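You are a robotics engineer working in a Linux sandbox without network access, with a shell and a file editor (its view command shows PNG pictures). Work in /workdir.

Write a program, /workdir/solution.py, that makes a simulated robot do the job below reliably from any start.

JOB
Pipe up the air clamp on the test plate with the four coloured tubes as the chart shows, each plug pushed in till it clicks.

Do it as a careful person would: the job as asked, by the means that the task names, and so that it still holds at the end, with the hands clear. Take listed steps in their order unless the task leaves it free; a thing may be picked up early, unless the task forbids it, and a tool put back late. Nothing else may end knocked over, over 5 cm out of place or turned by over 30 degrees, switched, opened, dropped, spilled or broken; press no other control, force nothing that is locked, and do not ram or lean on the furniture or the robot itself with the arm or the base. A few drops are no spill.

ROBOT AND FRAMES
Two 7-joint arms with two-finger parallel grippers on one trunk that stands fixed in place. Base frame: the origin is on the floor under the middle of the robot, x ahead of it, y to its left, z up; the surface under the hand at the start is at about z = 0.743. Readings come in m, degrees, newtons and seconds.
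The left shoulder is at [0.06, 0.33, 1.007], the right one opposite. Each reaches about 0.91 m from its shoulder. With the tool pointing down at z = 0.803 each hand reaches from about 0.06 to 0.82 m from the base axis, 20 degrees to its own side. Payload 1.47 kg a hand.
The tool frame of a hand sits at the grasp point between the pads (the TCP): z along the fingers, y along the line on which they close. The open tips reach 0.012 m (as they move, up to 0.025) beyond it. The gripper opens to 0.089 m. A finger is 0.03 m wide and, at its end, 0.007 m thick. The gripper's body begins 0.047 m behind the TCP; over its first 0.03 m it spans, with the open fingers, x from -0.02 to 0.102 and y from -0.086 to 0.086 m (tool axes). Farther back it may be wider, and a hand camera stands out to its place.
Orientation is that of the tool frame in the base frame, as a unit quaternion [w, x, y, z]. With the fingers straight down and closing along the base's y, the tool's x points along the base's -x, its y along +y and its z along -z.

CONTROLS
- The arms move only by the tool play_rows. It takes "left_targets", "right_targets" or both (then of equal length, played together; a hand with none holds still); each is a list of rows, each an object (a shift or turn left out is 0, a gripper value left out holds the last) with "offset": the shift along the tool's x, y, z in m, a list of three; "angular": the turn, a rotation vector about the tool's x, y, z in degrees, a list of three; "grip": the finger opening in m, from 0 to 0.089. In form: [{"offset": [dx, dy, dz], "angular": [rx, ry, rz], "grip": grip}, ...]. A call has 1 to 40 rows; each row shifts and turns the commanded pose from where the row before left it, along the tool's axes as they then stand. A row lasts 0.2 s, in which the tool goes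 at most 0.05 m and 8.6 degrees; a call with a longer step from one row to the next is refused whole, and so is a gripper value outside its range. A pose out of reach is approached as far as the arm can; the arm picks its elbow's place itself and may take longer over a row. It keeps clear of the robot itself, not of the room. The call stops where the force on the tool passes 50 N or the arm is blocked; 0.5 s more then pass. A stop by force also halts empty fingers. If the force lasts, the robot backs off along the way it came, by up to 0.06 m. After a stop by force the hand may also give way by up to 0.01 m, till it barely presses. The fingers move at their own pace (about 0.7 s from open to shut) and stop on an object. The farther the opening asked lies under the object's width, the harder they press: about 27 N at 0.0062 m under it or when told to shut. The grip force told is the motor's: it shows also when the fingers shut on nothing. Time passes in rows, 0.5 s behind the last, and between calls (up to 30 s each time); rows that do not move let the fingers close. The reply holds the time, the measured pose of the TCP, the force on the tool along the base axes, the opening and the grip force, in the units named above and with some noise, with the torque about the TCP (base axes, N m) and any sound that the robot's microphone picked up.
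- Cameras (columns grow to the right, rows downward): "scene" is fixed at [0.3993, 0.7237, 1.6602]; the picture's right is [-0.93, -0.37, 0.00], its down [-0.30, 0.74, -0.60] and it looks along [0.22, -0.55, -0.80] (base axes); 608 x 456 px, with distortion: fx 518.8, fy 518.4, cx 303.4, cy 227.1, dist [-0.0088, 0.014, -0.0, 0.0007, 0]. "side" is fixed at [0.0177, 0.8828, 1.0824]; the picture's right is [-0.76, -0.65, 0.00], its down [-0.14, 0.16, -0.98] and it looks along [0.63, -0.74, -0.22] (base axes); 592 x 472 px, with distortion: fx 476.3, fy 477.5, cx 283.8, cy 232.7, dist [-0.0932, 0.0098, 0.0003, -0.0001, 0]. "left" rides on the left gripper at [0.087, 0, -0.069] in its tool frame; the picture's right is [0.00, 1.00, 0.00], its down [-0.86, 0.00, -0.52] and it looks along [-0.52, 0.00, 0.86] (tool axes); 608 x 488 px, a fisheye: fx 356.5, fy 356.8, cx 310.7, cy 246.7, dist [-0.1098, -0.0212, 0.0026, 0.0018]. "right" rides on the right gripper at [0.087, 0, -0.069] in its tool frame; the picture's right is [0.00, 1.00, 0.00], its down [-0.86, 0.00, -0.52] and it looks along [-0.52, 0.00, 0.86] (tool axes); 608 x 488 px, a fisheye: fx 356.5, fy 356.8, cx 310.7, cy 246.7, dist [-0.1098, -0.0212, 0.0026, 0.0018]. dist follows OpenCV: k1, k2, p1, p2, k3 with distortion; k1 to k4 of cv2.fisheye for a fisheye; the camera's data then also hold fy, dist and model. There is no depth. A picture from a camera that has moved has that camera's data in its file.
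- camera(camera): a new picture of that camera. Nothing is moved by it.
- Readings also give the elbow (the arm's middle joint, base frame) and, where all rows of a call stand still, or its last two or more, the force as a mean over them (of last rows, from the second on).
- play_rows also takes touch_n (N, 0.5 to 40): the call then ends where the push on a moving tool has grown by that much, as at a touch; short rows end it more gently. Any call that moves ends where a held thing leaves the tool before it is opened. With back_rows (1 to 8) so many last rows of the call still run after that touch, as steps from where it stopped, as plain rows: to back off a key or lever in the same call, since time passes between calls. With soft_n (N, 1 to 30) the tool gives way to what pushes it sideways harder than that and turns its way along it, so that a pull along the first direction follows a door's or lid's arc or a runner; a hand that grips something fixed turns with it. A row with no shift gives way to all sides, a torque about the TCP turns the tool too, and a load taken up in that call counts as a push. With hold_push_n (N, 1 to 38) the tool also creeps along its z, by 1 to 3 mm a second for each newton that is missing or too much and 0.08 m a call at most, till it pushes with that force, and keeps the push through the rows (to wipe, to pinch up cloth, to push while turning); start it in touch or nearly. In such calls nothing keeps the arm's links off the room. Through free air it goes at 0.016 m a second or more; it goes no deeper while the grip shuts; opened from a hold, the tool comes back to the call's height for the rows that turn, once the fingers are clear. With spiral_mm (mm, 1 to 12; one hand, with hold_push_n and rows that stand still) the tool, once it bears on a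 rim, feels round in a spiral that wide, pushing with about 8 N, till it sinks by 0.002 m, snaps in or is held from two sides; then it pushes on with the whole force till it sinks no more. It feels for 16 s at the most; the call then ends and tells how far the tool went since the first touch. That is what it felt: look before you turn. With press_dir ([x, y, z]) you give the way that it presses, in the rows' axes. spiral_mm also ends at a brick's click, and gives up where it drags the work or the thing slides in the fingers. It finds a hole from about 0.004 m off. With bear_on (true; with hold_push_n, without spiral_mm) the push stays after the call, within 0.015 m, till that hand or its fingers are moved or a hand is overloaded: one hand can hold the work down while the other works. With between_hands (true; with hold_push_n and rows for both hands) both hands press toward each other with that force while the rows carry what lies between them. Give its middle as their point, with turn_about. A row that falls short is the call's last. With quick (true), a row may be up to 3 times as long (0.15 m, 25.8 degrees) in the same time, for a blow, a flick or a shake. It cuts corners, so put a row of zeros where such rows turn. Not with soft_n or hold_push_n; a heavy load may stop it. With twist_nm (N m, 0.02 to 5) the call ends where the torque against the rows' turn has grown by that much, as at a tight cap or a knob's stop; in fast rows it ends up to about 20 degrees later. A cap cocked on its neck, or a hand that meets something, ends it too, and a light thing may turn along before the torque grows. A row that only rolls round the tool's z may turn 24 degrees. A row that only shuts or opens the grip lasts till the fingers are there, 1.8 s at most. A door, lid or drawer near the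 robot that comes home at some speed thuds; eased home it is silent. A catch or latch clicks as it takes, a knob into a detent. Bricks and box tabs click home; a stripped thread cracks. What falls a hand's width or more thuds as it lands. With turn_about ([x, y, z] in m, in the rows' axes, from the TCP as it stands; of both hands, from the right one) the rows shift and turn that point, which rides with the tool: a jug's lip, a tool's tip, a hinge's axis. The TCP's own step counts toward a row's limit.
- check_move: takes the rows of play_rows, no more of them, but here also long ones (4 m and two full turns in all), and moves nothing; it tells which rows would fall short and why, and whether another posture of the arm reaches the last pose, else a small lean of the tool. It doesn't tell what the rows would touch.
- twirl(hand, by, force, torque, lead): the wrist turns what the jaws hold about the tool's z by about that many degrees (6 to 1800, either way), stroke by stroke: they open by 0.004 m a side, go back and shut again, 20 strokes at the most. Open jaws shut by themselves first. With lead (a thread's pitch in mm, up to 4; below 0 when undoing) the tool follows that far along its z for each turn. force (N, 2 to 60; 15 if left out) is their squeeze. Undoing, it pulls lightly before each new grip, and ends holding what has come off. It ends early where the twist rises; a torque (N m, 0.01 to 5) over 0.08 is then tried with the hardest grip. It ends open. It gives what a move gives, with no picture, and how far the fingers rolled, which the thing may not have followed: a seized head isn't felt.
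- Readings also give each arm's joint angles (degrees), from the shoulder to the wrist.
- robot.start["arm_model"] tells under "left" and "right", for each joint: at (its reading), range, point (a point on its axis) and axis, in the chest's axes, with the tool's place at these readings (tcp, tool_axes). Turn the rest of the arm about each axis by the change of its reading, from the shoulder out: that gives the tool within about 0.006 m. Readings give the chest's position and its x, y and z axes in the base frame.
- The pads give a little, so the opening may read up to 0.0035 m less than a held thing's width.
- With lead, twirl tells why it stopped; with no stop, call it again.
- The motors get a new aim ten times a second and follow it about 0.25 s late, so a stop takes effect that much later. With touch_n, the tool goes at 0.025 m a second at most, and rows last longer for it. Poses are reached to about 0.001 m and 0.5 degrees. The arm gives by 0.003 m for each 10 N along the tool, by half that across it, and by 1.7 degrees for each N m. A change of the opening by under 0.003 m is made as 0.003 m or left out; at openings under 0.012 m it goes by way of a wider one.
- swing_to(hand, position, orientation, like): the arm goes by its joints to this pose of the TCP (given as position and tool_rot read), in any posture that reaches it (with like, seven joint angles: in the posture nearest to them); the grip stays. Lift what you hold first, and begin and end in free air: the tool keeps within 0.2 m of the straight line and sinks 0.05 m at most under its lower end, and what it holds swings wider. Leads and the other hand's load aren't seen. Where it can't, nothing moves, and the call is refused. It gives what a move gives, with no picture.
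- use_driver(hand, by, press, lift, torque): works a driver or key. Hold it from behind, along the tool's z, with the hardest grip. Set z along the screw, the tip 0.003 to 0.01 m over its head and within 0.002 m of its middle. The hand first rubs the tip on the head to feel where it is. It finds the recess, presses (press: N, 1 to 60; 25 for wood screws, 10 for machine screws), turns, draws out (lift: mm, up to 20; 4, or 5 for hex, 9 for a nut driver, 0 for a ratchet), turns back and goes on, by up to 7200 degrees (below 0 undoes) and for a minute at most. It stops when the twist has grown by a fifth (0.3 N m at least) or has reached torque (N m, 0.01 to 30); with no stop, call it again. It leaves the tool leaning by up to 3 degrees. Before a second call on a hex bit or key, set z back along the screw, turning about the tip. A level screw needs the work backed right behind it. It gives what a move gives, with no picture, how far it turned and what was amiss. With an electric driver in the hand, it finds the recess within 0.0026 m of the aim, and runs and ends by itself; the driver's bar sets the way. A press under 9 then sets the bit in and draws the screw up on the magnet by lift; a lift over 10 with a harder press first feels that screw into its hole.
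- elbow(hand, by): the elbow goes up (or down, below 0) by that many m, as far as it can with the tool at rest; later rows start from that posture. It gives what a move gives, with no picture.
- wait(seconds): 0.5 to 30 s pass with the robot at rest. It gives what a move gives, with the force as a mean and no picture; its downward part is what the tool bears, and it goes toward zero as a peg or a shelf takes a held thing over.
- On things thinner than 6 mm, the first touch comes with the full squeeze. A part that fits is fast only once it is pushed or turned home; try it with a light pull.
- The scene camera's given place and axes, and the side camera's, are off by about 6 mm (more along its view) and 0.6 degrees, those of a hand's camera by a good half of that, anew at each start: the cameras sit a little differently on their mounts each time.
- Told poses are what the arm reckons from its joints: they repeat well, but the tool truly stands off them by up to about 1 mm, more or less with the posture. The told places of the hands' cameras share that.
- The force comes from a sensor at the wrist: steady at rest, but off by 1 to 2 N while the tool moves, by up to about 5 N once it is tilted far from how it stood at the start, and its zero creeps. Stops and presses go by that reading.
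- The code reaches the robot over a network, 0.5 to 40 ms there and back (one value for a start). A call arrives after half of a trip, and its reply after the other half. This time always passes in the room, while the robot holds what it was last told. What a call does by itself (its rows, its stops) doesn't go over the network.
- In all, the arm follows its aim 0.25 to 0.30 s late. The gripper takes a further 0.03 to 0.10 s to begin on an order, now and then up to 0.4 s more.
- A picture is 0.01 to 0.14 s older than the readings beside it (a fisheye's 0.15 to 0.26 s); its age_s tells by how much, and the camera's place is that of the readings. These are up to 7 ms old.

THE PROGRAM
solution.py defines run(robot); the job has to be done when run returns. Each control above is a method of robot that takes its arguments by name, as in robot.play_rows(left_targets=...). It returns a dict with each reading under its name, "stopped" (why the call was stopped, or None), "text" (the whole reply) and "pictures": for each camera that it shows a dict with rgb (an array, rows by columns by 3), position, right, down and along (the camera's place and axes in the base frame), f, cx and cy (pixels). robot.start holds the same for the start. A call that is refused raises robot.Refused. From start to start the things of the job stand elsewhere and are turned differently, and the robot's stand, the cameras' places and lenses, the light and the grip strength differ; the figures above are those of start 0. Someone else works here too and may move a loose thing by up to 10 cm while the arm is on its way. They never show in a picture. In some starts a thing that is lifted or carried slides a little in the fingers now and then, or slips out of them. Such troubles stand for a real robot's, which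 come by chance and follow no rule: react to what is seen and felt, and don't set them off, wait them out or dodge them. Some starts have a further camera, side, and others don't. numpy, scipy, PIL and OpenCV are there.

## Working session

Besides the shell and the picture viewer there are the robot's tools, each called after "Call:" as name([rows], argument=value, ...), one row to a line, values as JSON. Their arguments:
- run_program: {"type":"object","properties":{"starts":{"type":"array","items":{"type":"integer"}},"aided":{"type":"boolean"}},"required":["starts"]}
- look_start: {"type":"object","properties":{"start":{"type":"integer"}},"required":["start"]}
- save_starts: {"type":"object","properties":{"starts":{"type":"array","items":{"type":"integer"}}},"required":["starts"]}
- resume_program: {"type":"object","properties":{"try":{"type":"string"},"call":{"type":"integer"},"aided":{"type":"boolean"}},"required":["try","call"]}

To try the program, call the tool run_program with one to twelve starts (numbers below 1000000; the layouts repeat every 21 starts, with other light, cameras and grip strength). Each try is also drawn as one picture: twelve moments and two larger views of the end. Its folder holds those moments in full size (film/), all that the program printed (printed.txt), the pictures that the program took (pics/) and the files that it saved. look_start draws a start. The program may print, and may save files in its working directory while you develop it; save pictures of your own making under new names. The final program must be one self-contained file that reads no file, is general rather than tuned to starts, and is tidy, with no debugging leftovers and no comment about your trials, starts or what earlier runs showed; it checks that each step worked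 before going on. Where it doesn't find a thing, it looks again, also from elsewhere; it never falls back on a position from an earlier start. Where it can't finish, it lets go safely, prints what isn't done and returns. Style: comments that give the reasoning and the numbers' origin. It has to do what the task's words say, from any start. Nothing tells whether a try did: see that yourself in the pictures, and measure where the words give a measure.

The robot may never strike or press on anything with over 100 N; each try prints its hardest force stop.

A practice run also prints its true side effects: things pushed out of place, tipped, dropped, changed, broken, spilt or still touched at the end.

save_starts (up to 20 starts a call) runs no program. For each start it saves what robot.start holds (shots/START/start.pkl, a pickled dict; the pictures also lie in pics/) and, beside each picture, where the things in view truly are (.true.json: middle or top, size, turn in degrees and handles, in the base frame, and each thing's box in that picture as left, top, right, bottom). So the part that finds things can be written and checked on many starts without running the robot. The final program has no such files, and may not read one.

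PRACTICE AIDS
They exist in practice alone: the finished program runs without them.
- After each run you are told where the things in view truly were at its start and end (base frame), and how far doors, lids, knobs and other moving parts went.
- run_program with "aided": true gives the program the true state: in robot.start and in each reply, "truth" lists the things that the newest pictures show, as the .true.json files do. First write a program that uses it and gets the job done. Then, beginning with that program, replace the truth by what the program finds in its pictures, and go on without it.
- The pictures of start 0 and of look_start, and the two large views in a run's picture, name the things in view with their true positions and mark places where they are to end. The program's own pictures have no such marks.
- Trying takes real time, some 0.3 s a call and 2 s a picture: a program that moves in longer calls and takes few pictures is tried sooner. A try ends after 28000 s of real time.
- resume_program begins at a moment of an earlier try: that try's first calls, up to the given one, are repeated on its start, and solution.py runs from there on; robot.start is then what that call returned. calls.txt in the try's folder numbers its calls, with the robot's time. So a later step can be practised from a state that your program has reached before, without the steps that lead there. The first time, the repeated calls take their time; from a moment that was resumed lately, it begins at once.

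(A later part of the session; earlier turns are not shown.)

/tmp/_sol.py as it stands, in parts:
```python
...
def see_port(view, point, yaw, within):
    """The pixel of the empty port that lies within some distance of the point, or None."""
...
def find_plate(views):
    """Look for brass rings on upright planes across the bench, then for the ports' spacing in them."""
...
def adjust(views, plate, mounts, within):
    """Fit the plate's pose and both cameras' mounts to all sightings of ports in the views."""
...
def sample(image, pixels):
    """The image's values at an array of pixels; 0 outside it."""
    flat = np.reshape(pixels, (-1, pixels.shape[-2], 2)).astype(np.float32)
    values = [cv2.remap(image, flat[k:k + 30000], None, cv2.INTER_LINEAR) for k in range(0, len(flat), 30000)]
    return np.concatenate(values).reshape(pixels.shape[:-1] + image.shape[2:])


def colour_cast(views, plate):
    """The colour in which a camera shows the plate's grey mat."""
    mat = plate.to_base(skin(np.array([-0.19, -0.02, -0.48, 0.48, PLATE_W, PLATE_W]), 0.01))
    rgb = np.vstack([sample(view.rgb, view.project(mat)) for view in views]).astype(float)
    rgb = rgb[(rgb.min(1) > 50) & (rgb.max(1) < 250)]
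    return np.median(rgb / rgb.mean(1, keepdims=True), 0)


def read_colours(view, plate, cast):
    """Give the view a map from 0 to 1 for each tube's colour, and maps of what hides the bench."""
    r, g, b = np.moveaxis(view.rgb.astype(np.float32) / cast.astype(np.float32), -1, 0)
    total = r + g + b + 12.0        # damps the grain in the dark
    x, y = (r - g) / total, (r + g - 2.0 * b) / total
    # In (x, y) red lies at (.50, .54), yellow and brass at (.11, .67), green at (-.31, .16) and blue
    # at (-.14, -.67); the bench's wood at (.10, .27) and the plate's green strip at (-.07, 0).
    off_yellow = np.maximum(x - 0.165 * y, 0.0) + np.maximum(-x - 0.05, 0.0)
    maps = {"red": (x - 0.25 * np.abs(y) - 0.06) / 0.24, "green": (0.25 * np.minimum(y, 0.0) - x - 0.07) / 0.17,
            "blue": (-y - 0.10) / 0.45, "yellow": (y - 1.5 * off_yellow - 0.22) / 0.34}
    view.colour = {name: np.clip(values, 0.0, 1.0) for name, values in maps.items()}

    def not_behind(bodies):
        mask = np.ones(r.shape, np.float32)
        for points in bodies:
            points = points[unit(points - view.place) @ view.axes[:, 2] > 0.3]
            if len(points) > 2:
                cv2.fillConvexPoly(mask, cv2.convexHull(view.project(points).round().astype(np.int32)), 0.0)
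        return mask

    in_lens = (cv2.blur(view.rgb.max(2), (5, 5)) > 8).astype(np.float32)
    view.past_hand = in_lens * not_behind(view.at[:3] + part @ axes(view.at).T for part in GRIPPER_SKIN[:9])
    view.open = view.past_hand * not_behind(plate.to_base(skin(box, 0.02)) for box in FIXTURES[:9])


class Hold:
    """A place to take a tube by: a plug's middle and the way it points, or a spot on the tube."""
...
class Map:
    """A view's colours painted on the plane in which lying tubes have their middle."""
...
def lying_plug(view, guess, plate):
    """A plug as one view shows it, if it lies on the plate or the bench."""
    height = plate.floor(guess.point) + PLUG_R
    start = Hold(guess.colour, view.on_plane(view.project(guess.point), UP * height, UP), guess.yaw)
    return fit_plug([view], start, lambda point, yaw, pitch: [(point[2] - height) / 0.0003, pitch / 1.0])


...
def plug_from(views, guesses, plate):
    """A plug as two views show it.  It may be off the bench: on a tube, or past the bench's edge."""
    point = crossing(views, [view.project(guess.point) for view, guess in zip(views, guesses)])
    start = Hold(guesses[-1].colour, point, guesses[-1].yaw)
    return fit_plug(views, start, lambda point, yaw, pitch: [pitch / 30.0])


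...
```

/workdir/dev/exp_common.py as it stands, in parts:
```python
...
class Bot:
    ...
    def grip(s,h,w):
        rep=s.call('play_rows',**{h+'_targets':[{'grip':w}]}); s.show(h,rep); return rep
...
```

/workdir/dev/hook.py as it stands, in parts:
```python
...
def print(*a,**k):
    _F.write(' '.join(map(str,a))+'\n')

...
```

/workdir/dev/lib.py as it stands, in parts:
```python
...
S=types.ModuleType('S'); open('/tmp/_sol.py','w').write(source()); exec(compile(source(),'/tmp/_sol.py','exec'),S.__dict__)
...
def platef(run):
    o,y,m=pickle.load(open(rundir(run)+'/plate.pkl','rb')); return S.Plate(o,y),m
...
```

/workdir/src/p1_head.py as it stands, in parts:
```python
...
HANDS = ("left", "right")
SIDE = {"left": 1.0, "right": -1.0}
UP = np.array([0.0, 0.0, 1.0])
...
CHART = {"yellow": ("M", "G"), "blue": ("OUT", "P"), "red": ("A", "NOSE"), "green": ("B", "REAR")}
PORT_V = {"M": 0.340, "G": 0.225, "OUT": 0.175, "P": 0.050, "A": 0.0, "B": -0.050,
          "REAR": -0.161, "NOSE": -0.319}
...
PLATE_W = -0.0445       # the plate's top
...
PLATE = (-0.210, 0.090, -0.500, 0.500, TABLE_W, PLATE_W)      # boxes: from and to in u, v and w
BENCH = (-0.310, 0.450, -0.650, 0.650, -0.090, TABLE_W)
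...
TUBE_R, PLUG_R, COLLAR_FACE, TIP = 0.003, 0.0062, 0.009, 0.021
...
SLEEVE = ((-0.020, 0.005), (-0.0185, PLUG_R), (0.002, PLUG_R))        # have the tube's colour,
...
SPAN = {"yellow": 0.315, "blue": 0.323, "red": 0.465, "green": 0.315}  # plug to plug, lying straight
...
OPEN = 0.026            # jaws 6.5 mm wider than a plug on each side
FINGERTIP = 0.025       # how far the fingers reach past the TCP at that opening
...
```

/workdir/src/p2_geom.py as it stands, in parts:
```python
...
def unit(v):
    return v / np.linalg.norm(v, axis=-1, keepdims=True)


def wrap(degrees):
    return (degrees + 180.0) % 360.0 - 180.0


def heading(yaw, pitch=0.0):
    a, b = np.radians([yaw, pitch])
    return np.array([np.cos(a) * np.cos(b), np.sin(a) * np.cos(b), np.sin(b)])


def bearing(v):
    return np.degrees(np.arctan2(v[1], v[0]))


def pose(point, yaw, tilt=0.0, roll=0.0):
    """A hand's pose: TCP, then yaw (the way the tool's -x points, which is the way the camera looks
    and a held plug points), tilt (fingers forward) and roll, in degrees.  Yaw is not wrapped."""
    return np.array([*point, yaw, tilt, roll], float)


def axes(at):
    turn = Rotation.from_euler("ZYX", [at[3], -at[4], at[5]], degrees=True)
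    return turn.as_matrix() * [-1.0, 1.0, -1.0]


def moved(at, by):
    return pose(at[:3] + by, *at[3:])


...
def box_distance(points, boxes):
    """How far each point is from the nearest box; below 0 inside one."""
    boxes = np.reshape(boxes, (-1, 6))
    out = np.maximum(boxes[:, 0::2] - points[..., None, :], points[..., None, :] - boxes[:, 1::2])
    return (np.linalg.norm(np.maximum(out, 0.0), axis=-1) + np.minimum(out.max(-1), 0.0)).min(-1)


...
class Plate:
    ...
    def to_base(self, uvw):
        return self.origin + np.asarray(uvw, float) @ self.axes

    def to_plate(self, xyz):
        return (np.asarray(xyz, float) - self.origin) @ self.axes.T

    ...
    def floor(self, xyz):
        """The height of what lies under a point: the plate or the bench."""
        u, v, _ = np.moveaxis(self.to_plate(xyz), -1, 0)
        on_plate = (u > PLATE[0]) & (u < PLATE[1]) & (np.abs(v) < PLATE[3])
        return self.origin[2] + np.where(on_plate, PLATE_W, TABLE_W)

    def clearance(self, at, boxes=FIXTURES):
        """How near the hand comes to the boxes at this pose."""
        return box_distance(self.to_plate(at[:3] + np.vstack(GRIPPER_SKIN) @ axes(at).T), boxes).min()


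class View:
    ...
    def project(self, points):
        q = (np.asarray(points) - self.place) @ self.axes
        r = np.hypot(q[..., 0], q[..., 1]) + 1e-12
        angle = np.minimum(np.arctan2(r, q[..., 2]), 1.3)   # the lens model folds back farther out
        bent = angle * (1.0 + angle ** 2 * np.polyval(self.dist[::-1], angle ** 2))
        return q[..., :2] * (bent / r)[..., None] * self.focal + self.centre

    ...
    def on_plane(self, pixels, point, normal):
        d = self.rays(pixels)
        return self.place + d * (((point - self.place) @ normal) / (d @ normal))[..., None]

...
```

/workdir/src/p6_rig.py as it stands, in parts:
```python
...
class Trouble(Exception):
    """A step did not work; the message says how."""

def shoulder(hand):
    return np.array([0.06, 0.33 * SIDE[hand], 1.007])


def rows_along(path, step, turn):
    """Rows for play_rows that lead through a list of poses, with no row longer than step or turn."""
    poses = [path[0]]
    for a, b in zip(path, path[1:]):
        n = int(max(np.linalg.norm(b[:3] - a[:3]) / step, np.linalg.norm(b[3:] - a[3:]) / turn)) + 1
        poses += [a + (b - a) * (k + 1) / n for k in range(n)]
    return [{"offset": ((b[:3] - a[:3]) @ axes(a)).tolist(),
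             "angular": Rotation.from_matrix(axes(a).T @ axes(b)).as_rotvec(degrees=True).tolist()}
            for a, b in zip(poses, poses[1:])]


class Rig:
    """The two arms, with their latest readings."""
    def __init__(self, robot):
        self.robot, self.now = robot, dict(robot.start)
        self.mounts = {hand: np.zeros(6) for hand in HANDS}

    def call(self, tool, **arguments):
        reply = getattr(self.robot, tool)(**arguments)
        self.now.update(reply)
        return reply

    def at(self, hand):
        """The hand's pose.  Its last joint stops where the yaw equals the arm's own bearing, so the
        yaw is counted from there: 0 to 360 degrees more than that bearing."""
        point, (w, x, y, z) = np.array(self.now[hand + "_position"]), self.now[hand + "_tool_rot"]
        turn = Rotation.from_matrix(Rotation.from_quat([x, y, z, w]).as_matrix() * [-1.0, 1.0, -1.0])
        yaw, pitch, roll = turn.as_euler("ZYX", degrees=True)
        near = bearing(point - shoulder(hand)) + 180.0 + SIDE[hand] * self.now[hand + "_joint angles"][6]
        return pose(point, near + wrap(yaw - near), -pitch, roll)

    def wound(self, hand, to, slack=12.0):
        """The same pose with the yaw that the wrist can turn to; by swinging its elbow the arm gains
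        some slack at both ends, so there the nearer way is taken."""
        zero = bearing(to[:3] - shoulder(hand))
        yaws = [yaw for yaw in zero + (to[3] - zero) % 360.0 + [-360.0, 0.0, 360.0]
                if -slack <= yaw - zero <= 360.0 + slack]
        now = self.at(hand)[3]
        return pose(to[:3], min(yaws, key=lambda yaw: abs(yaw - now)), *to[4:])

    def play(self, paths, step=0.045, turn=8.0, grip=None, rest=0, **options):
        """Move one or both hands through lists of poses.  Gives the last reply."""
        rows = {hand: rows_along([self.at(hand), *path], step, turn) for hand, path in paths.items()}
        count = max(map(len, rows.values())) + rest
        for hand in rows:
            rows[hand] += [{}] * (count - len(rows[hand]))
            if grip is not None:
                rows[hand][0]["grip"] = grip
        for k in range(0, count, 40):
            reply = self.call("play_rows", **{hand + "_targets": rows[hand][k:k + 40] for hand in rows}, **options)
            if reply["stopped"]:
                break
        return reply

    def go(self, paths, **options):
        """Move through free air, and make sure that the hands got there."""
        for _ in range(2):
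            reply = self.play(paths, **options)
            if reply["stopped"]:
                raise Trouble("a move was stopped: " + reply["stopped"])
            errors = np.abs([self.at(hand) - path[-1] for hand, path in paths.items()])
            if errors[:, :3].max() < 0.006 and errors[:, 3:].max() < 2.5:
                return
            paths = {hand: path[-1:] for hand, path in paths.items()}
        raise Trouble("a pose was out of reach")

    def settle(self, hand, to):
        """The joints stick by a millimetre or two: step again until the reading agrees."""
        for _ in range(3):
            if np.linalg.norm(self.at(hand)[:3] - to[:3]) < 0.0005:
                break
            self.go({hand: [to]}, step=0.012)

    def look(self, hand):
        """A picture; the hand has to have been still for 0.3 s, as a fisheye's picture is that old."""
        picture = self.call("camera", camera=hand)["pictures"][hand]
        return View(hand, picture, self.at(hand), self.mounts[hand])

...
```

```bash
cd /workdir/src; python3 - <<'E'
s=open('p2_geom.py').read()
a=s.index("def axes(at)"); b=s.index("def moved(")
s=s[:a]+'''def axes(at):
    """The tool's axes, as columns, for one pose or for an array of poses."""
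    turn = Rotation.from_euler("ZYX", at[..., 3:] * [1.0, -1.0, 1.0], degrees=True)
    return turn.as_matrix() * [-1.0, 1.0, -1.0]


'''+s[b:]
open('p2_geom.py','w').write(s)
s=open('p6_rig.py').read()
a=s.index("def shoulder("); b=s.index("def rows_along(")
s=s[:a]+s[b:]
s=s.replace('''        self.mounts = {hand: np.zeros(6) for hand in HANDS}
''','''        self.mounts = {hand: np.zeros(6) for hand in HANDS}
        self.sounds = []
''').replace('''        self.now.update(reply)
''','''        self.now.update(reply)
        self.sounds += [line for line in reply["text"].splitlines() if line.startswith("heard")]
''').replace('''    def at(self, hand):''','''    def heard(self, sound):
        """Whether the microphone has picked up this sound since it was last asked for."""
        before, self.sounds = self.sounds, [line.replace(sound, "") for line in self.sounds]
        return before != self.sounds

    def width(self, hand):
        return self.now[hand + "_width"]

    def at(self, hand):''')
a=s.index("    def wound("); b=s.index("    def play(")
s=s[:a]+'''    def wound(self, hand, to):
        """The pose, wound the way that is nearest to how the wrist stands."""
        now = self.at(hand)[3]
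        return min(windings(hand, to[None]), key=lambda path: abs(path[0, 3] - now))[0]

'''+s[b:]
s=s.replace('''    def look(self, hand):''','''    def grip(self, hand, width):
        self.call("play_rows", **{hand + "_targets": [{"grip": width}]})

    def unwind(self, hand):
        """Reaching out from near the shoulder can leave the upper arm turned half round, near the
        stops of its first and third joints.  Swing it back, with the hand where it is."""
        joints, at = self.now[hand + "_joint angles"], self.at(hand)
        if abs(joints[2]) > 70.0:
            towards = bearing(at[:3] - shoulder(hand))
            like = [-SIDE[hand] * towards, 10.0, 0.0, joints[3], 0.0, joints[5],
                    float(np.clip(SIDE[hand] * (at[3] - towards - 180.0), -170.0, 170.0))]
            try:
                self.call("swing_to", hand=hand, position=at[:3].tolist(),
                          orientation=self.now[hand + "_tool_rot"], like=like)
            except self.robot.Refused:
                pass    # the rows may well do without it

    def look(self, hand):''')
open('p6_rig.py','w').write(s)
E
cat > p5_paths.py <<'E'


# ---------------------------------------------------------------- planning the hands' paths
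TILT = 10.0             # with the fingers leaning forward this much, the hand's front clears the gauge
IN_HAND = np.array([-0.010, 0.0, 0.024])    # a held plug's middle: its collar just ahead of the fingers
STAND_OFF = 0.030       # from the tip to the port, where both show between the fingers
HOVER = 0.045           # over a hold, for the last look at it
TRAVEL_Z = 0.96         # fingertips 35 mm over the tallest part, the gauge
REACH = 0.638           # upper arm and forearm are 0.649 long together
WRIST_SLACK = 20.0      # how far a swing of the elbow carries the yaw past the last joint's stops


def shoulder(hand):
    return np.array([0.06, 0.33 * SIDE[hand], 1.007])


def stretch(hand, path):
    """From the shoulder to the wrist, which lies 0.247 behind the TCP and 0.076 beside the tool's axis."""
    z = axes(path)[..., 2]
    arm = path[..., :3] - 0.247 * z - shoulder(hand)
    along = (arm * z).sum(-1)
    return np.hypot(along, np.sqrt((arm * arm).sum(-1) - along ** 2) - 0.076)


def twist(hand, path):
    """The yaw counted from the arm's own bearing.  The last joint allows 5 to 355 degrees."""
    return path[..., 3] - bearing((path[..., :3] - shoulder(hand)).T)


def windings(hand, path):
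    """The path with those whole turns added to its yaw that the wrist can follow."""
    paths = [path + [0.0, 0.0, 0.0, 360.0 * k, 0.0, 0.0] for k in range(-2, 3)]
    return [path for path in paths if np.abs(twist(hand, path) - 180.0).max() <= 180.0 + WRIST_SLACK]


def strain(hand, path):
    """0 for an easy path, about 1 near the arm's limits, and infinite past them."""
    far, turned = stretch(hand, path).max(), np.abs(twist(hand, path) - 180.0).max() - 180.0
    if far > REACH or turned > WRIST_SLACK:
        return np.inf
    return max(far - 0.61, 0.0) / 0.03 + max(turned + 5.0, 0.0) / 25.0


def eased(hand, at, margin=20.0):
    """A pose that need not be exact, drawn in and turned until it is easy for the arm."""
    at = at.copy()
    while stretch(hand, at) > 0.615 and np.linalg.norm((at[:3] - shoulder(hand))[:2]) > 0.25:
        at[:2] += 0.005 * unit((shoulder(hand) - at[:3])[:2])
    turned = twist(hand, at)
    at[3] += np.clip(turned, margin, 360.0 - margin) - turned
    return at


def holding(point, yaw, tilt=TILT, in_hand=IN_HAND):
    """The hand's pose that has a held plug's middle at the point."""
    at = pose(point, yaw, tilt)
    return moved(at, -axes(at) @ in_hand)


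def grasp_pose(hold):
    """Jaws across the plug or the tube.  A tube is taken upright, with the tips 3 mm below its middle."""
    if hold.is_plug:
        return holding(hold.point, hold.yaw, TILT + hold.pitch)
    return pose(hold.point + UP * (FINGERTIP - TUBE_R), hold.yaw)


def fits(plate, at):
    """Whether the open hand can go down to this grasp: clear of the fixtures all the way, and with no
    finger on the plate's rim while the thing lies lower, on the bench."""
    return (plate.to_plate(at[:3])[0] < 0.03 and plate.clearance(at, PLATE) > -0.003
            and all(plate.clearance(moved(at, UP * up)) > 0.004 for up in (0.0, 0.03, 0.06, 0.10, 0.14)))


def before_port(plate, port, gap):
    """Where a plug's middle is when its tip is a gap before the port."""
    return plate.port(port) - (gap + TIP) * plate.axes[0]


def tail_end(plate, colour, port, angle):
    """The free plug of a tube that is plugged in at one end and trails towards the robot, at an angle
    to the left."""
    point = before_port(plate, port, -0.012) + (SPAN[colour] - 0.012) * heading(plate.yaw + 180.0 - angle)
    point[2] = plate.floor(point) + PLUG_R
    return Hold(colour, point, plate.yaw + 180.0 - 1.2 * angle)


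def tail_angles(colour):
    """Angles at which a trailing tube's free plug rests on the bare bench between the plate's rim and
    the bench's edge, where no other tube lies, and the shortfall in that."""
    best = np.degrees(np.arccos(0.265 / (SPAN[colour] - 0.012)))
    options = [(best, 0.0)] + [(best / 2.0, 0.3)] * (SPAN[colour] < 0.35)
    return [(side * angle, cost) for angle, cost in options for side in (1.0, -1.0)]


def first_path(plate, hand, grasp, colour, port, angle):
    """Lift the tube by one plug until it hangs free, turn it, lay its tail down at the angle and end
    before the port.  Gives the path and how far the hand falls short of where the tail should land."""
    span, end = SPAN[colour], holding(before_port(plate, port, STAND_OFF), plate.yaw)
    ends = windings(hand, end[None])
    end = min(ends, key=lambda path: strain(hand, path) + abs(path[0, 3] - grasp[3]) / 2000.0)[0]
    # From a level plug the tube hangs down to 0.055 less than its span and 0.145 behind the hand.
    height = plate.origin[2] + PLATE_W + span - 0.02
    landing = tail_end(plate, colour, port, angle).point - 0.015 * plate.axes[0]
    top = landing + 0.13 * plate.axes[0]
    top[2] = height
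    wanted = holding(top, end[3], 20.0)
    top = eased(hand, wanted)
    # While it turns, the tube's middle stays over the plate: clear of the fixtures and of the edge.
    turning = []
    for t in np.linspace(0.0, 1.0, int(abs(top[3] - grasp[3]) / 25.0) + 3)[:-1]:
        at = grasp + t * (top - grasp)
        u = -0.14 + 0.07 * np.cos(np.radians(at[3] - plate.yaw))
        at[:3] += (u - plate.to_plate(at[:3])[0]) * plate.axes[0]
        turning.append(eased(hand, pose([*at[:2], top[2]], at[3], TILT), 5.0))
    # The tail's end stays where it lands if the hand comes down on a circle about it.
    laying = []
    for t in np.linspace(0.0, 1.0, 7)[1:-1]:
        at = top + t * (end - top)
        radius = (1.0 - t) * np.linalg.norm(top[:3] - landing) + t * np.linalg.norm(end[:3] - landing)
        at[:3] = landing + radius * unit(at[:3] - landing)
        at[:3] -= max(plate.to_plate(at[:3] - end[:3] + plate.origin)[0] + 0.04 * (1.0 - t), 0.0) * plate.axes[0]
        laying.append(at)
    path = [moved(grasp, UP * 0.04), *turning, top, *laying, end]
    return np.array(path), np.linalg.norm(top[:3] - wanted[:3])


def second_path(plate, plug, first, second):
    """Bend a tube that is plugged in at one end into a U: the free plug goes round the first one on a
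    shrinking radius, so the tube never pulls at it.  The path begins with the grasp."""
    pivot = before_port(plate, first, 0.009)      # where the tube leaves the first plug
    side = np.sign(PORT_V[second] - PORT_V[first])

    def polar(point, axis):
        arm = point + SLEEVE[0][0] * axis - pivot
        return np.array([np.linalg.norm(arm[:2]), wrap(plate.yaw + 180.0 - bearing(arm)), arm[2]])

    a, b = polar(plug.point, plug.axis), polar(before_port(plate, second, STAND_OFF), plate.axes[0])
    likely = plate.yaw + 180.0 - 1.5 * a[1]
    yaws = likely + wrap(plug.yaw - likely), plate.yaw + 180.0 - 180.0 * side
    path = [holding(plug.point, yaws[0], TILT + plug.pitch)]
    for t in np.linspace(0.0, 1.0, 11):
        yaw = yaws[0] + t * (yaws[1] - yaws[0])
        slack = 0.012 * (1.0 - t)
        radius = a[0] + (b[0] - a[0]) * (1.0 - (1.0 - t) ** 1.3) - slack
        point = pivot + radius * heading(plate.yaw + 180.0 - a[1] - t * (b[1] - a[1]))
        point += UP * 0.035 * (1.0 - t ** 4)      # over the loops that are there already
        path.append(holding(point - SLEEVE[0][0] * heading(yaw), yaw))
    return np.array(path)
E
cat > p7_survey.py <<'E'


# ---------------------------------------------------------------- looking the work over
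def survey(rig):
    """Find the plate, then look at its ports from several sides to calibrate both cameras."""
    def look(place, yaw, tilt, roll=0.0):
        return rig.look_from({hand: [eased(hand, rig.wound(hand, pose(place(s), yaw(s), tilt, roll * s)), 5.0)]
                              for hand, s in SIDE.items()}, grip=OPEN)

    views = []
    for x, y, z in ((0.51, 0.17, 0.97), (0.56, 0.25, 0.97), (0.46, 0.14, 0.97), (0.60, 0.14, 1.04)):
        views += look(lambda s: [x, s * y, z], lambda s: 0.0, 15.0)
        plate = find_plate(views)
        if plate:
            break
    else:
        raise Trouble("the test plate's ports were not found")
    for k, (u, v, w, yaw, tilt, roll) in enumerate((
            (-0.13, 0.15, 0.09, 0.0, 20.0, 0.0), (-0.09, 0.15, 0.16, 45.0, 10.0, 0.0),
            (-0.12, 0.22, 0.12, 15.0, 12.0, 22.0), (-0.10, 0.26, 0.10, 10.0, 15.0, 0.0),
            (-0.09, 0.13, 0.13, 20.0, 10.0, -10.0))):
        views += look(lambda s: plate.to_base([u, s * v, w]), lambda s: plate.yaw + s * yaw, tilt, roll)
        if k >= 2:
            for within in (0.016, 0.005):
                plate, rig.mounts, counts = adjust(views, plate, rig.mounts, within)
            if min(counts.values()) >= 12:      # twice as many numbers as a mount has unknowns, twice over
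                break
    if min(counts.values()) < 6:
        raise Trouble("the ports were seen too seldom to calibrate the cameras")
    return plate, {hand: colour_cast([view for view in views if view.hand == hand], plate) for hand in HANDS}


def colour_at(views, name, points, mask="open"):
    """How surely a tube of this colour is at each point: every view that sees the point has to show it."""
    least = np.full(len(points), np.inf)
    for view in views:
        pixels = view.project(points)
        least = np.where(sample(getattr(view, mask), pixels) > 0.5, np.minimum(least, sample(view.colour[name], pixels)), least)
    return np.where(np.isinf(least), 0.0, least)


def in_the_way(views, hold, raised):
    """Whether another tube lies where the fingers have to go.  Loose tubes lie flat; the raised ones,
    which are plugged in, are looked for up to the ports' height, and between the fingers too."""
    frame = np.array([hold.axis, heading(hold.yaw + 90.0), UP])
    middle = hold.point - hold.axis * (0.010 if hold.is_plug else 0.0)
    for name in CHART:
        boxes = [(0.0115, 0.022, -0.002, 0.002)]
        if name in raised and name != hold.colour:
            boxes.append((0.0, 0.026, 0.014, 0.040))
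        if name == hold.colour and len(views) < 2:
            continue
        for near, far, low, high in boxes:
            grid = np.mgrid[-0.018:0.019:0.002, near:far:0.002, low:high:0.003].reshape(3, -1).T
            points = middle + np.vstack([grid, grid * [1.0, -1.0, 1.0]]) @ frame
            if (colour_at(views, name, points) > 0.5).sum() > 5:
                return True
    return False


class Overview:
    """The tubes as views from above show them: for each colour its free plugs, spots along it, and
    whether something lies across it or hides a part of it."""

    def __init__(self, views, plate, plugged):
        self.views, maps = views, [Map(view, plate) for view in views]
        self.plugs, self.spots, self.covered = {}, {}, {}
        for name, ports in CHART.items():
            taken = [before_port(plate, port, -0.012) for port in ports if port in plugged]
            if len(taken) == 2:
                continue
            found, self.spots[name] = [], []
            for flat in maps:
                view = flat.view
                self.spots[name] += [spot for spot in flat.spots(name) if self.nearest(spot.point)[0] is view
                                     and box_distance(plate.to_plate(spot.point), BENCH) < 0.02]
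                for guess in flat.plugs(name):
                    ray = unit(guess.point - view.place)
                    if -ray[2] > 0.6 and all(np.linalg.norm(np.cross(point - view.place, ray)) > 0.025 for point in taken):
                        plug = lying_plug(view, guess, plate)
                        if plug.quality > 0.68:     # a bare piece of tube gives about 0.55
                            found.append((plug.quality * guess.quality * -ray[2], plug))
            self.plugs[name] = []
            for _, plug in sorted(found, key=lambda entry: -entry[0]):
                if len(self.plugs[name]) + len(taken) < 2 and all(
                        np.linalg.norm(plug.point - other.point) > 0.05 for other in self.plugs[name]):
                    self.plugs[name].append(plug)
            self.covered[name] = self.crossed(name, maps)

    def nearest(self, point):
        """The view that looks most steeply on the point, in a list of one."""
        return [max(self.views, key=lambda view: sample(view.open, view.project(point[None]))[0]
                    - unit(point - view.place)[2])]

    def crossed(self, name, maps):
        """A tube that runs under another one shows as two or more long pieces."""
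        if not self.spots[name]:
            return True
        middle = np.median([spot.point for spot in self.spots[name]], 0)
        flat = next(flat for flat in maps if flat.view is self.nearest(middle)[0])
        stats = cv2.connectedComponentsWithStats((flat.colour[name] > 0.4).astype(np.uint8))[2][1:]
        return (np.hypot(stats[:, 2], stats[:, 3]) * Map.STEP > 0.04).sum() > 1
E
cat > p8_job.py <<'E'


# ---------------------------------------------------------------- the job
ORDER = ("blue", "green", "yellow", "red")      # red's wide loop goes round the green one, so it is last


class Step:
    """One thing to do: take a hold with a hand, and carry it along the path that route(hold) gives."""

    def __init__(self, hand, hold, route, port=None):
        self.hand, self.hold, self.route, self.port = hand, hold, route, port


class Job:
    def __init__(self, robot):
        self.rig = Rig(robot)
        self.plugged = set()        # ports that have their plug
        self.unsure = set()         # those of them whose plug has not been heard to click, or may have popped
        self.failures = []          # (hand, hold) of the steps that went wrong
        self.shifts = dict.fromkeys(CHART, 0)
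        self.plate = self.casts = None

    # ------------------------------------------------------------ looking
    def look_from(self, paths):
        views = self.rig.look_from(paths)
        for view in views:
            read_colours(view, self.plate, self.casts[view.hand])
        return views

    def over(self, hand, to):
        """The way to a pose over the fixtures: up, across and down."""
        now = self.rig.at(hand)
        high = [moved(at, UP * max(TRAVEL_Z - at[2], 0.0)) for at in (now, to)]
        return [eased(hand, at, -WRIST_SLACK) for at in high] + [to]

    def overview(self, again):
        """Look down on the bench with both hands; each time that it is again, from other places too."""
        places = [(-0.10, 0.20), (-0.19, 0.36), (-0.20, 0.15), (-0.02, 0.30)]
        views = []
        for u, v in places[:1] + [places[1 + k % 3] for k in range(min(again, 3))]:
            wanted = {hand: pose(self.plate.to_base([u, s * v, 0.25]), self.plate.yaw, -8.0) for hand, s in SIDE.items()}
            views += self.look_from({hand: self.over(hand, eased(hand, self.rig.wound(hand, at), 12.0))
                                     for hand, at in wanted.items()})
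        seen = Overview(views, self.plate, self.plugged)
        if self.rig.heard("pop"):
            self.unsure |= self.plugged
        gone = {port for name in CHART for port in CHART[name] if port in self.plugged
                and not self.looks_plugged(seen, name, port)}
        if gone:
            print("no plug is seen any more in", sorted(gone))
            self.plugged -= gone
            self.unsure -= gone
            seen = Overview(views, self.plate, self.plugged)
        return seen

    def looks_plugged(self, seen, name, port):
        """The back of the sleeve and the tube's first bit show before the port, at its height."""
        line = self.plate.port(port) - np.outer(np.arange(0.018, 0.038, 0.002), self.plate.axes[0])
        return colour_at(seen.nearest(line[-1]), name, line, "past_hand").mean() > 0.6

    # ------------------------------------------------------------ choosing
    def raised(self):
        return [name for name in CHART if self.plugged & set(CHART[name])]

    def second_route(self, hand, first, second):
        def route(plug):
            paths = windings(hand, second_path(self.plate, plug, first, second))
            if not paths:
                return np.inf, None
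            inserted = moved(paths[0][-1], (STAND_OFF + 0.012) * self.plate.axes[0])
            return strain(hand, np.vstack([paths[0], inserted])), paths[0]
        return route

    def first_route(self, hand, port, angle):
        def route(plug):
            grasp = self.rig.wound(hand, grasp_pose(plug))
            path, short = first_path(self.plate, hand, grasp, plug.colour, port, angle)
            inserted = moved(path[-1], (STAND_OFF + 0.012) * self.plate.axes[0])
            cost = strain(hand, np.vstack([grasp, path, inserted])) + abs(path[-1, 3] - grasp[3]) / 900.0
            return cost + short / 0.04 if short < 0.06 else np.inf, np.vstack([grasp, path])
        return route

    def shift_route(self, hand, change, lift):
        """Lift a tube by a spot, and put it down turned and moved as change(spot) says."""
        def route(spot):
            best = np.inf, None
            for flip in (0.0, 180.0):
                point, turn = change(spot)
                start = moved(grasp_pose(spot), 0.0) + [0.0, 0.0, 0.0, flip, 0.0, 0.0]
                end = pose([*point[:2], self.plate.floor(point) + FINGERTIP + 0.012], start[3] + turn)
                for path in windings(hand, np.array([start, moved(start, UP * 0.04), end])):
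                    high = [eased(hand, moved(path[k], UP * lift), -WRIST_SLACK) for k in (0, 2)]
                    path = np.array([*path[:2], *high, moved(path[2], UP * 0.04), path[2]])
                    cost = strain(hand, path) + abs(path[0, 3] - self.rig.at(hand)[3]) / 900.0
                    if cost < best[0] and fits(self.plate, path[0]):
                        best = cost, path
            return best
        return route

    def tails(self, name, first, second):
        """The angles at which the tail may be laid so that a hand can finish the tube, with their costs."""
        options = []
        for angle, cost in tail_angles(name):
            free = tail_end(self.plate, name, first, angle)
            cost += min(self.second_route(hand, first, second)(free)[0] for hand in HANDS)
            cost += 0.4 * (angle * (PORT_V[second] - PORT_V[first]) < 0.0)      # the longer way round
            if cost < np.inf:
                options.append((angle, cost))
        return options

    def plug_steps(self, seen, plug):
        """The ways to bring this plug to a port, with their costs."""
        if not fits(self.plate, grasp_pose(plug)) or in_the_way(seen.nearest(plug.point), plug, self.raised()):
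            return []
        steps = []
        for hand, (port, other) in itertools.product(HANDS, itertools.permutations(CHART[plug.colour])):
            if port in self.plugged or stretch(hand, grasp_pose(plug)) > REACH:
                continue
            if other in self.plugged:
                routes = [(self.second_route(hand, other, port), 0.0)]
            else:
                routes = [(self.first_route(hand, port, angle), cost) for angle, cost in self.tails(plug.colour, port, other)]
            steps += [(cost + route(plug)[0] + self.bad_luck(hand, plug), Step(hand, plug, route, port))
                      for route, cost in routes]
        return [step for step in steps if step[0] < np.inf]

    def shift_steps(self, seen, name):
        """The ways to lay a tube so that one of its plugs can be brought to a port, with their costs."""
        plate, span = self.plate, SPAN[name]
        spots = [spot for spot in seen.spots[name] if plate.to_plate(spot.point)[0] < -0.015]
        if len(spots) < 3:
            return []
        points = np.array([spot.point for spot in seen.spots[name]])
        taken = [port for port in CHART[name] if port in self.plugged]
        moves = []
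        if taken:       # swing the tail about its port, by a spot that lies on the plate or the bench
            pivot = before_port(plate, taken[0], 0.009)
            other = next(port for port in CHART[name] if port != taken[0])
            ranked = [(abs(np.linalg.norm(spot.point - pivot) - 0.7 * span) / 0.1, spot) for spot in spots
                      if 0.14 < np.linalg.norm(spot.point - pivot) < span - 0.06]
            for angle, cost in self.tails(name, taken[0], other):
                def swing(spot, way=plate.yaw + 180.0 - angle):
                    reach = np.linalg.norm((spot.point - pivot)[:2]) - 0.015
                    along = spot.yaw + 180.0 * (spot.axis @ (spot.point - pivot) < 0.0)
                    return pivot + reach * heading(way), wrap(way - along)
                end = tail_end(plate, name, taken[0], angle)
                moves.append((cost + 2.0 * in_the_way(seen.nearest(end.point), end, self.raised()), swing, 0.08))
        else:           # lay the loose tube along the plate, by a spot near its middle
            ends = max(itertools.combinations([*points, *(plug.point for plug in seen.plugs[name])], 2),
                       key=lambda pair: np.linalg.norm(pair[0] - pair[1]))
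            middle, turn = (ends[0] + ends[1]) / 2.0, (plate.yaw - bearing(ends[0] - ends[1])) % 180.0 - 90.0
            ranked = [(np.linalg.norm(spot.point - middle) / 0.1, spot) for spot in spots]
            for u, v in itertools.product((-0.11, -0.165, -0.255), np.arange(-0.25, 0.26, 0.1)):
                place = plate.to_base([u, v, 0.0])
                place[2] = plate.floor(place) + PLUG_R
                plugs = [Hold(name, place + s * span / 2.0 * plate.axes[1], plate.yaw + s * 90.0) for s in (1, -1)]
                costs = [cost for plug in plugs for cost, _ in self.plug_steps(seen, plug)]
                if costs and np.linalg.norm(place - middle) > 0.05:
                    line = place + np.outer(np.linspace(-0.55, 0.55, 80) * span, plate.axes[1])
                    crowded = any(colour_at(seen.nearest(place), other, line + du * plate.axes[0]).max() > 0.8
                                  for other in CHART if other != name for du in (-0.02, 0.0, 0.02))

                    def lay(spot, place=place):
                        return place + Rotation.from_euler("z", turn, degrees=True).apply(spot.point - middle), turn
                    moves.append((min(costs) + crowded + 0.3 * (u < PLATE[0]) + abs(v) / 2.0, lay, 0.6 * span))
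        free = (entry for entry in sorted(ranked, key=lambda entry: entry[0])
                if not in_the_way(seen.nearest(entry[1].point), entry[1], self.raised()))
        steps = []
        for (spot_cost, spot), (move_cost, change, lift), hand in itertools.product(
                itertools.islice(free, 6), sorted(moves, key=lambda move: move[0])[:6], HANDS):
            route = self.shift_route(hand, change, lift)
            steps.append((spot_cost + move_cost + route(spot)[0] + self.bad_luck(hand, spot), Step(hand, spot, route)))
        return [step for step in steps if step[0] < np.inf]

    def bad_luck(self, hand, hold):
        """What has failed at this place before is tried later than other ways."""
        return sum(1.5 + 0.5 * (hand == before) for before, other in self.failures
                   if other.colour == hold.colour and np.linalg.norm(other.point - hold.point) < 0.03)

    def choose(self, seen):
        """The cheapest step.  A begun tube is finished first, and one that lies on top goes before the
        one beneath it.  A tube is only shifted where none of its plugs can be used as it lies."""
        steps = []
        for rank, name in enumerate(ORDER):
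            if name in seen.plugs:
                base = -3.0 if name in self.raised() else 0.8 * rank + 1.0 * seen.covered[name]
                if steps and base > min(cost for cost, _ in steps):
                    continue
                options = [step for plug in seen.plugs[name] for step in self.plug_steps(seen, plug)]
                if not options or min(cost for cost, _ in options) > 3.0:
                    options += [(cost + 0.3 + 1.5 * self.shifts[name], step) for cost, step in self.shift_steps(seen, name)]
                steps += [(base + cost, step) for cost, step in options]
        return min(steps, key=lambda entry: entry[0])[1] if steps else None

    # ------------------------------------------------------------ taking hold
    def close_look(self, step):
        """Look at the hold from beside it and from over it.  Gives it as it lies now, and its path."""
        rig, plate, hand, hold = self.rig, self.plate, step.hand, step.hold

        def find(view, near, within):
            flat = Map(view, plate)
            found = (flat.plugs if near.is_plug else flat.spots)(near.colour, near.point, within)
            if not near.is_plug:
                return min(found, key=lambda spot: np.linalg.norm(spot.point - near.point), default=None)
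            return next((guess for guess in found if lying_plug(view, guess, plate).quality > 0.62), None)

        def path_for(hold):
            if hold is None:
                raise Trouble(f"the {step.hold} is not there")
            path = step.route(hold)[1] if step.route(hold)[0] < np.inf else None
            if path is None or not fits(plate, path[0]):
                raise Trouble(f"the {hold} cannot be taken as it lies")
            return path

        # Seen from 0.11 to one side, the hold's height and slope show; the side nearer the arm is easier.
        grasp = path_for(hold)[0]
        sides = [pose([*(hold.point + s * 0.11 * heading(grasp[3] + 90.0))[:2], TRAVEL_Z - 0.02], grasp[3]) for s in (1, -1)]
        beside = eased(hand, min(sides, key=lambda at: stretch(hand, at) + plate.to_plate(at[:3])[0]), -10.0)
        idle = next(other for other in HANDS if other != hand)
        parked = rig.at(idle)
        parked[:3] = [0.40, 0.53 * SIDE[idle], 1.08]
        rig.go({hand: self.over(hand, beside), idle: self.over(idle, eased(idle, parked, 30.0))}, grip=OPEN, rest=2)
        views = [rig.look(hand)]
        read_colours(views[0], plate, self.casts[hand])
        first = find(views[0], hold, 0.13)      # someone may have moved it by 0.1
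        grasp = path_for(first and (lying_plug(views[0], first, plate) if hold.is_plug else first))[0]
        hover = moved(grasp, UP * HOVER)
        views += self.look_from({hand: [eased(hand, moved(hover, UP * 0.11), -WRIST_SLACK), hover]})
        hold = find(views[1], first, 0.05)
        if hold and hold.is_plug:
            hold = plug_from(views, [first, hold], plate)
            if hold.quality < 0.68:
                raise Trouble(f"the two looks at the {step.hold} disagree")
        elif hold:
            hold.point = views[1].on_plane(views[1].project(hold.point), UP * (plate.floor(hold.point) + TUBE_R), UP)
        path = path_for(hold)
        if in_the_way(views, hold, self.raised()):
            raise Trouble(f"another tube is too near the {hold}")
        return hold, path

    def check_grip(self, hand, hold):
        width = 2.0 * (PLUG_R if hold.is_plug else TUBE_R)
        if not width - 0.0035 < self.rig.width(hand) < width + 0.002:
            raise Trouble(f"the {hold.colour} {'plug' if hold.is_plug else 'tube'} is not in the fingers")

    def take(self, hand, hold, grasp):
        """Go down till the fingertips feel the bench, or a little past the grasp where nothing is under it."""
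        rig = self.rig
        rig.go({hand: [moved(grasp, UP * 0.02)]}, step=0.02)
        rig.settle(hand, moved(grasp, UP * 0.012))
        reply = rig.play({hand: [moved(grasp, UP * -0.003)]}, step=0.0015, touch_n=2.5)
        if reply["stopped"]:
            if rig.at(hand)[2] > grasp[2] + 0.003:
                raise Trouble(f"the fingers came down on something beside the {hold}")
            rig.play({hand: [moved(rig.at(hand), UP * 0.0006)]})
        at = rig.at(hand)
        rig.grip(hand, 0.0)
        self.check_grip(hand, hold)
        return at

    def let_go(self, hand):
        """Put down what the hand holds, clear of the fixtures, then open it and lift it."""
        rig, plate = self.rig, self.plate
        at = rig.at(hand)
        if 0.002 < rig.width(hand) < 0.018 and at[2] > plate.floor(at[:3]) + 0.04:
            u = plate.to_plate(at[:3])[0]
            at = moved(at, (np.clip(u, -0.27, -0.09) - u) * plate.axes[0])
            down = pose([*at[:2], plate.floor(at[:3]) + FINGERTIP + 0.01], at[3], TILT)
            if not rig.play({hand: [at, moved(down, UP * min(at[2] - down[2], 0.04))]}, step=0.03)["stopped"]:
                rig.play({hand: [down]}, step=0.005, touch_n=3.0)
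        rig.grip(hand, OPEN)
        at = rig.at(hand)
        if at[2] < TRAVEL_Z - 0.1:
            rig.play({hand: [moved(at, UP * 0.06 - 0.008 * plate.axes[0])]}, step=0.02)

    # ------------------------------------------------------------ plugging in
    def insert(self, hand, hold, port):
        """From the stand-off: line the plug up with the port as one picture shows both, and push it in."""
        rig, plate, inward = self.rig, self.plate, self.plate.axes[0]
        view = rig.look(hand)
        read_colours(view, plate, self.casts[hand])
        pixel = see_port(view, plate.port(port), plate.yaw, 0.005)
        hole = plate.port(port) if pixel is None else view.on_plane(pixel, plate.port(port), inward)
        print("port", port, pixel, (hole - plate.port(port)).round(4))
        at = rig.at(hand)
        yaw = at[3] + wrap(plate.yaw - at[3])
        ready = holding(hole - (TIP + 0.004) * inward, yaw)
        rig.settle(hand, ready)
        rig.heard("snap")
        rig.call("play_rows", **{hand + "_targets": [{}] * 3}, hold_push_n=22.0, spiral_mm=5.0,
                 press_dir=(inward @ axes(rig.at(hand))).tolist())
        clicked = rig.heard("snap")
        at = rig.at(hand)
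        depth = (at[:3] + axes(at) @ IN_HAND - hole) @ inward + TIP
        print("inserted", port, clicked, round(depth, 4))
        if not clicked and depth < 0.006:
            rig.play({hand: [moved(ready, -STAND_OFF * inward)]}, step=0.01)
            raise Trouble(f"the {hold.colour} plug did not go into {port}")
        self.plugged.add(port)
        if not clicked:
            self.unsure.add(port)
        rig.grip(hand, OPEN)
        rig.go({hand: [moved(ready, UP * 0.03), moved(ready, UP * 0.07 - 0.03 * inward)]}, step=0.015)

    def carry_out(self, step, guarded):
        rig, hand = self.rig, step.hand
        hold, path = self.close_look(step)
        self.take(hand, hold, path[0])
        # A tube that runs under another or between the fixtures could snag: 5 N is half of what pulls a plug out.
        rig.go({hand: path[1:2]}, step=0.015)
        if guarded and rig.play({hand: path[2:3]}, touch_n=5.0)["stopped"]:
            rig.play({hand: path[1:2]}, step=0.03)
            raise Trouble(f"the {hold.colour} tube caught on something or slipped")
        rig.go({hand: path[2:]}, step=0.03, turn=7.0, rest=2)
        self.check_grip(hand, hold)
        if step.port:
            self.insert(hand, hold, step.port)
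        else:
            self.shifts[hold.colour] += 1
            self.let_go(hand)

    def work(self):
        self.plate, self.casts = survey(self.rig)
        again = 0
        for _ in range(30):
            seen = self.overview(again)
            if len(self.plugged) == len(PORT_V):
                return
            step = self.choose(seen)
            if step is None:
                again += 1
                if again > 3:
                    raise Trouble("no tube that is left can be seen and reached")
                continue
            again, name = 0, step.hold.colour
            print(f"{step.hand} hand: {step.hold} to {step.port or 'a better place'}")
            near_fixtures = any(self.plate.to_plate(spot.point)[0] > -0.012 for spot in seen.spots[name])
            try:
                self.rig.unwind(step.hand)
                self.carry_out(step, name not in self.raised() and (seen.covered[name] or near_fixtures))
            except Trouble as trouble:
                print("  that failed:", trouble)
                self.failures.append((step.hand, step.hold))
                self.let_go(step.hand)


def run(robot):
    job = Job(robot)
    try:
        job.work()
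    except Trouble as trouble:
        print("stopped:", trouble)
    missing = sorted(set(PORT_V) - job.plugged | job.unsure)
    print(f"not done: no plug has clicked into {missing}" if missing else "done: all eight plugs clicked in")
E
cd ../dev; cat > u7.py <<'E'
from lib import *
import time
class FakeRobot:
    def __init__(s): s.start={}
runs=eval(sys.argv[1]) if len(sys.argv)>1 else [42,57,43,44,46,47,51,52,56,58,59,62,50,53]
def mkjob(r,idx=(8,9),plugged=()):
    pl,m=platef(r); job=S.Job(FakeRobot()); job.plate=pl; job.plugged=set(plugged); V=[view(r,i) for i in idx]
    for v in V: S.read_colours(v,pl,S.colour_cast([view(r,0+(v.hand=='right'))],pl))
    job.rig.at=lambda h:[v for v in V if v.hand==h][-1].at.copy()
    return job,V
if __name__=='__main__':
  for r in runs:
    job,V=mkjob(r); t=time.time(); seen=S.Overview(V,job.plate,set()); t1=time.time()-t; out=[]
    for c in S.ORDER:
        st=[s for p in seen.plugs[c] for s in job.plug_steps(seen,p)]
        d=f"{c[0]}{len(seen.plugs[c])}{'c' if seen.covered[c] else ''}:"
        if st:
            k,s=min(st,key=lambda e:e[0]); d+=f"{k:.1f} {s.hand[0]} {s.port} {s.route.__closure__[0].cell_contents:.0f}"
        else:
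            t2=time.time(); st=job.shift_steps(seen,c)
            if st: k,s=min(st,key=lambda e:e[0]); d+=f"shift {k:.1f} {s.hand[0]} ->{job.plate.to_plate(s.route(s.hold)[1][-1,:3])[:2].round(2)} {time.time()-t2:.0f}s"
            else: d+='NONE'
        out.append(d)
    print(r,job.plate.origin[:2].round(2),f'{t1:.1f}s {time.time()-t:.1f}s',' | '.join(out))
E
python3 u7.py
```

```text
42 [0.71 0.05] 0.5s 2.3s b2:NONE | g2:0.2 l B -29 | y1:1.2 l G 29 | r2c:0.5 r A -54
57 [ 0.66 -0.15] 0.5s 4.7s b2:0.1 r OUT -32 | g2:shift 0.6 l ->[-0.09  0.05] 2s | y2c:0.4 r G 15 | r1:NONE
43 [0.66 0.  ] 0.5s 0.8s b2:0.1 l OUT -32 | g2c:0.2 r B -29 | y2c:0.5 l G 29 | r2:0.6 r A -54
44 [ 0.66 -0.05] 0.6s 2.3s b2:0.1 l OUT -32 | g2:0.5 l B -15 | y2c:0.3 l G 29 | r2:NONE
46 [ 0.71 -0.  ] 0.5s 0.8s b1:0.2 l P 32 | g2:0.9 l B -15 | y2c:1.1 l G 29 | r2:0.4 r A -54
47 [0.71 0.05] 0.6s 4.6s b1:NONE | g2:0.2 l B -29 | y2:shift 0.9 r ->[-0.14 -0.05] 3s | r2:0.5 r A -54
51 [ 0.71 -0.15] 0.6s 4.0s b2:0.1 r OUT -32 | g2:shift 0.6 l ->[-0.14  0.05] 2s | y2:NONE | r2:1.0 r A -54
52 [ 0.61 -0.05] 0.5s 5.1s b1:shift 0.3 l ->[-0.15 -0.04] 3s | g2:NONE | y2:0.2 l G 29 | r2:0.2 r NOSE 54
56 [0.71 0.  ] 0.6s 3.3s b2:0.1 l P 32 | g2:1.0 l B -15 | y2c:shift 0.9 r ->[-0.15  0.01] 2s | r2c:0.6 r A -54
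58 [0.71 0.  ] 0.7s 2.5s b2:0.1 l P 32 | g2:NONE | y2:0.5 l G 29 | r2c:0.4 r A -54
59 [ 0.71 -0.05] 0.5s 6.0s b1:0.3 l P 32 | g1:shift 0.7 l ->[-0.18 -0.01] 2s | y2c:shift 0.8 r ->[-0.12  0.07] 2s | r2c:NONE
62 [ 0.71 -0.15] 0.5s 2.4s b2:0.3 l OUT -32 | g2c:0.3 r B -29 | y2:NONE | r2c:1.0 r A -54
50 [0.66 0.05] 0.5s 0.7s b2:0.1 l P 32 | g2:0.5 l B -29 | y2c:0.6 l G 29 | r2c:0.1 r A -54
53 [ 0.61 -0.05] 0.5s 0.8s b2:0.1 l OUT -32 | g2:0.1 r B -29 | y2:0.2 l G 29 | r2:0.2 r NOSE 54
```

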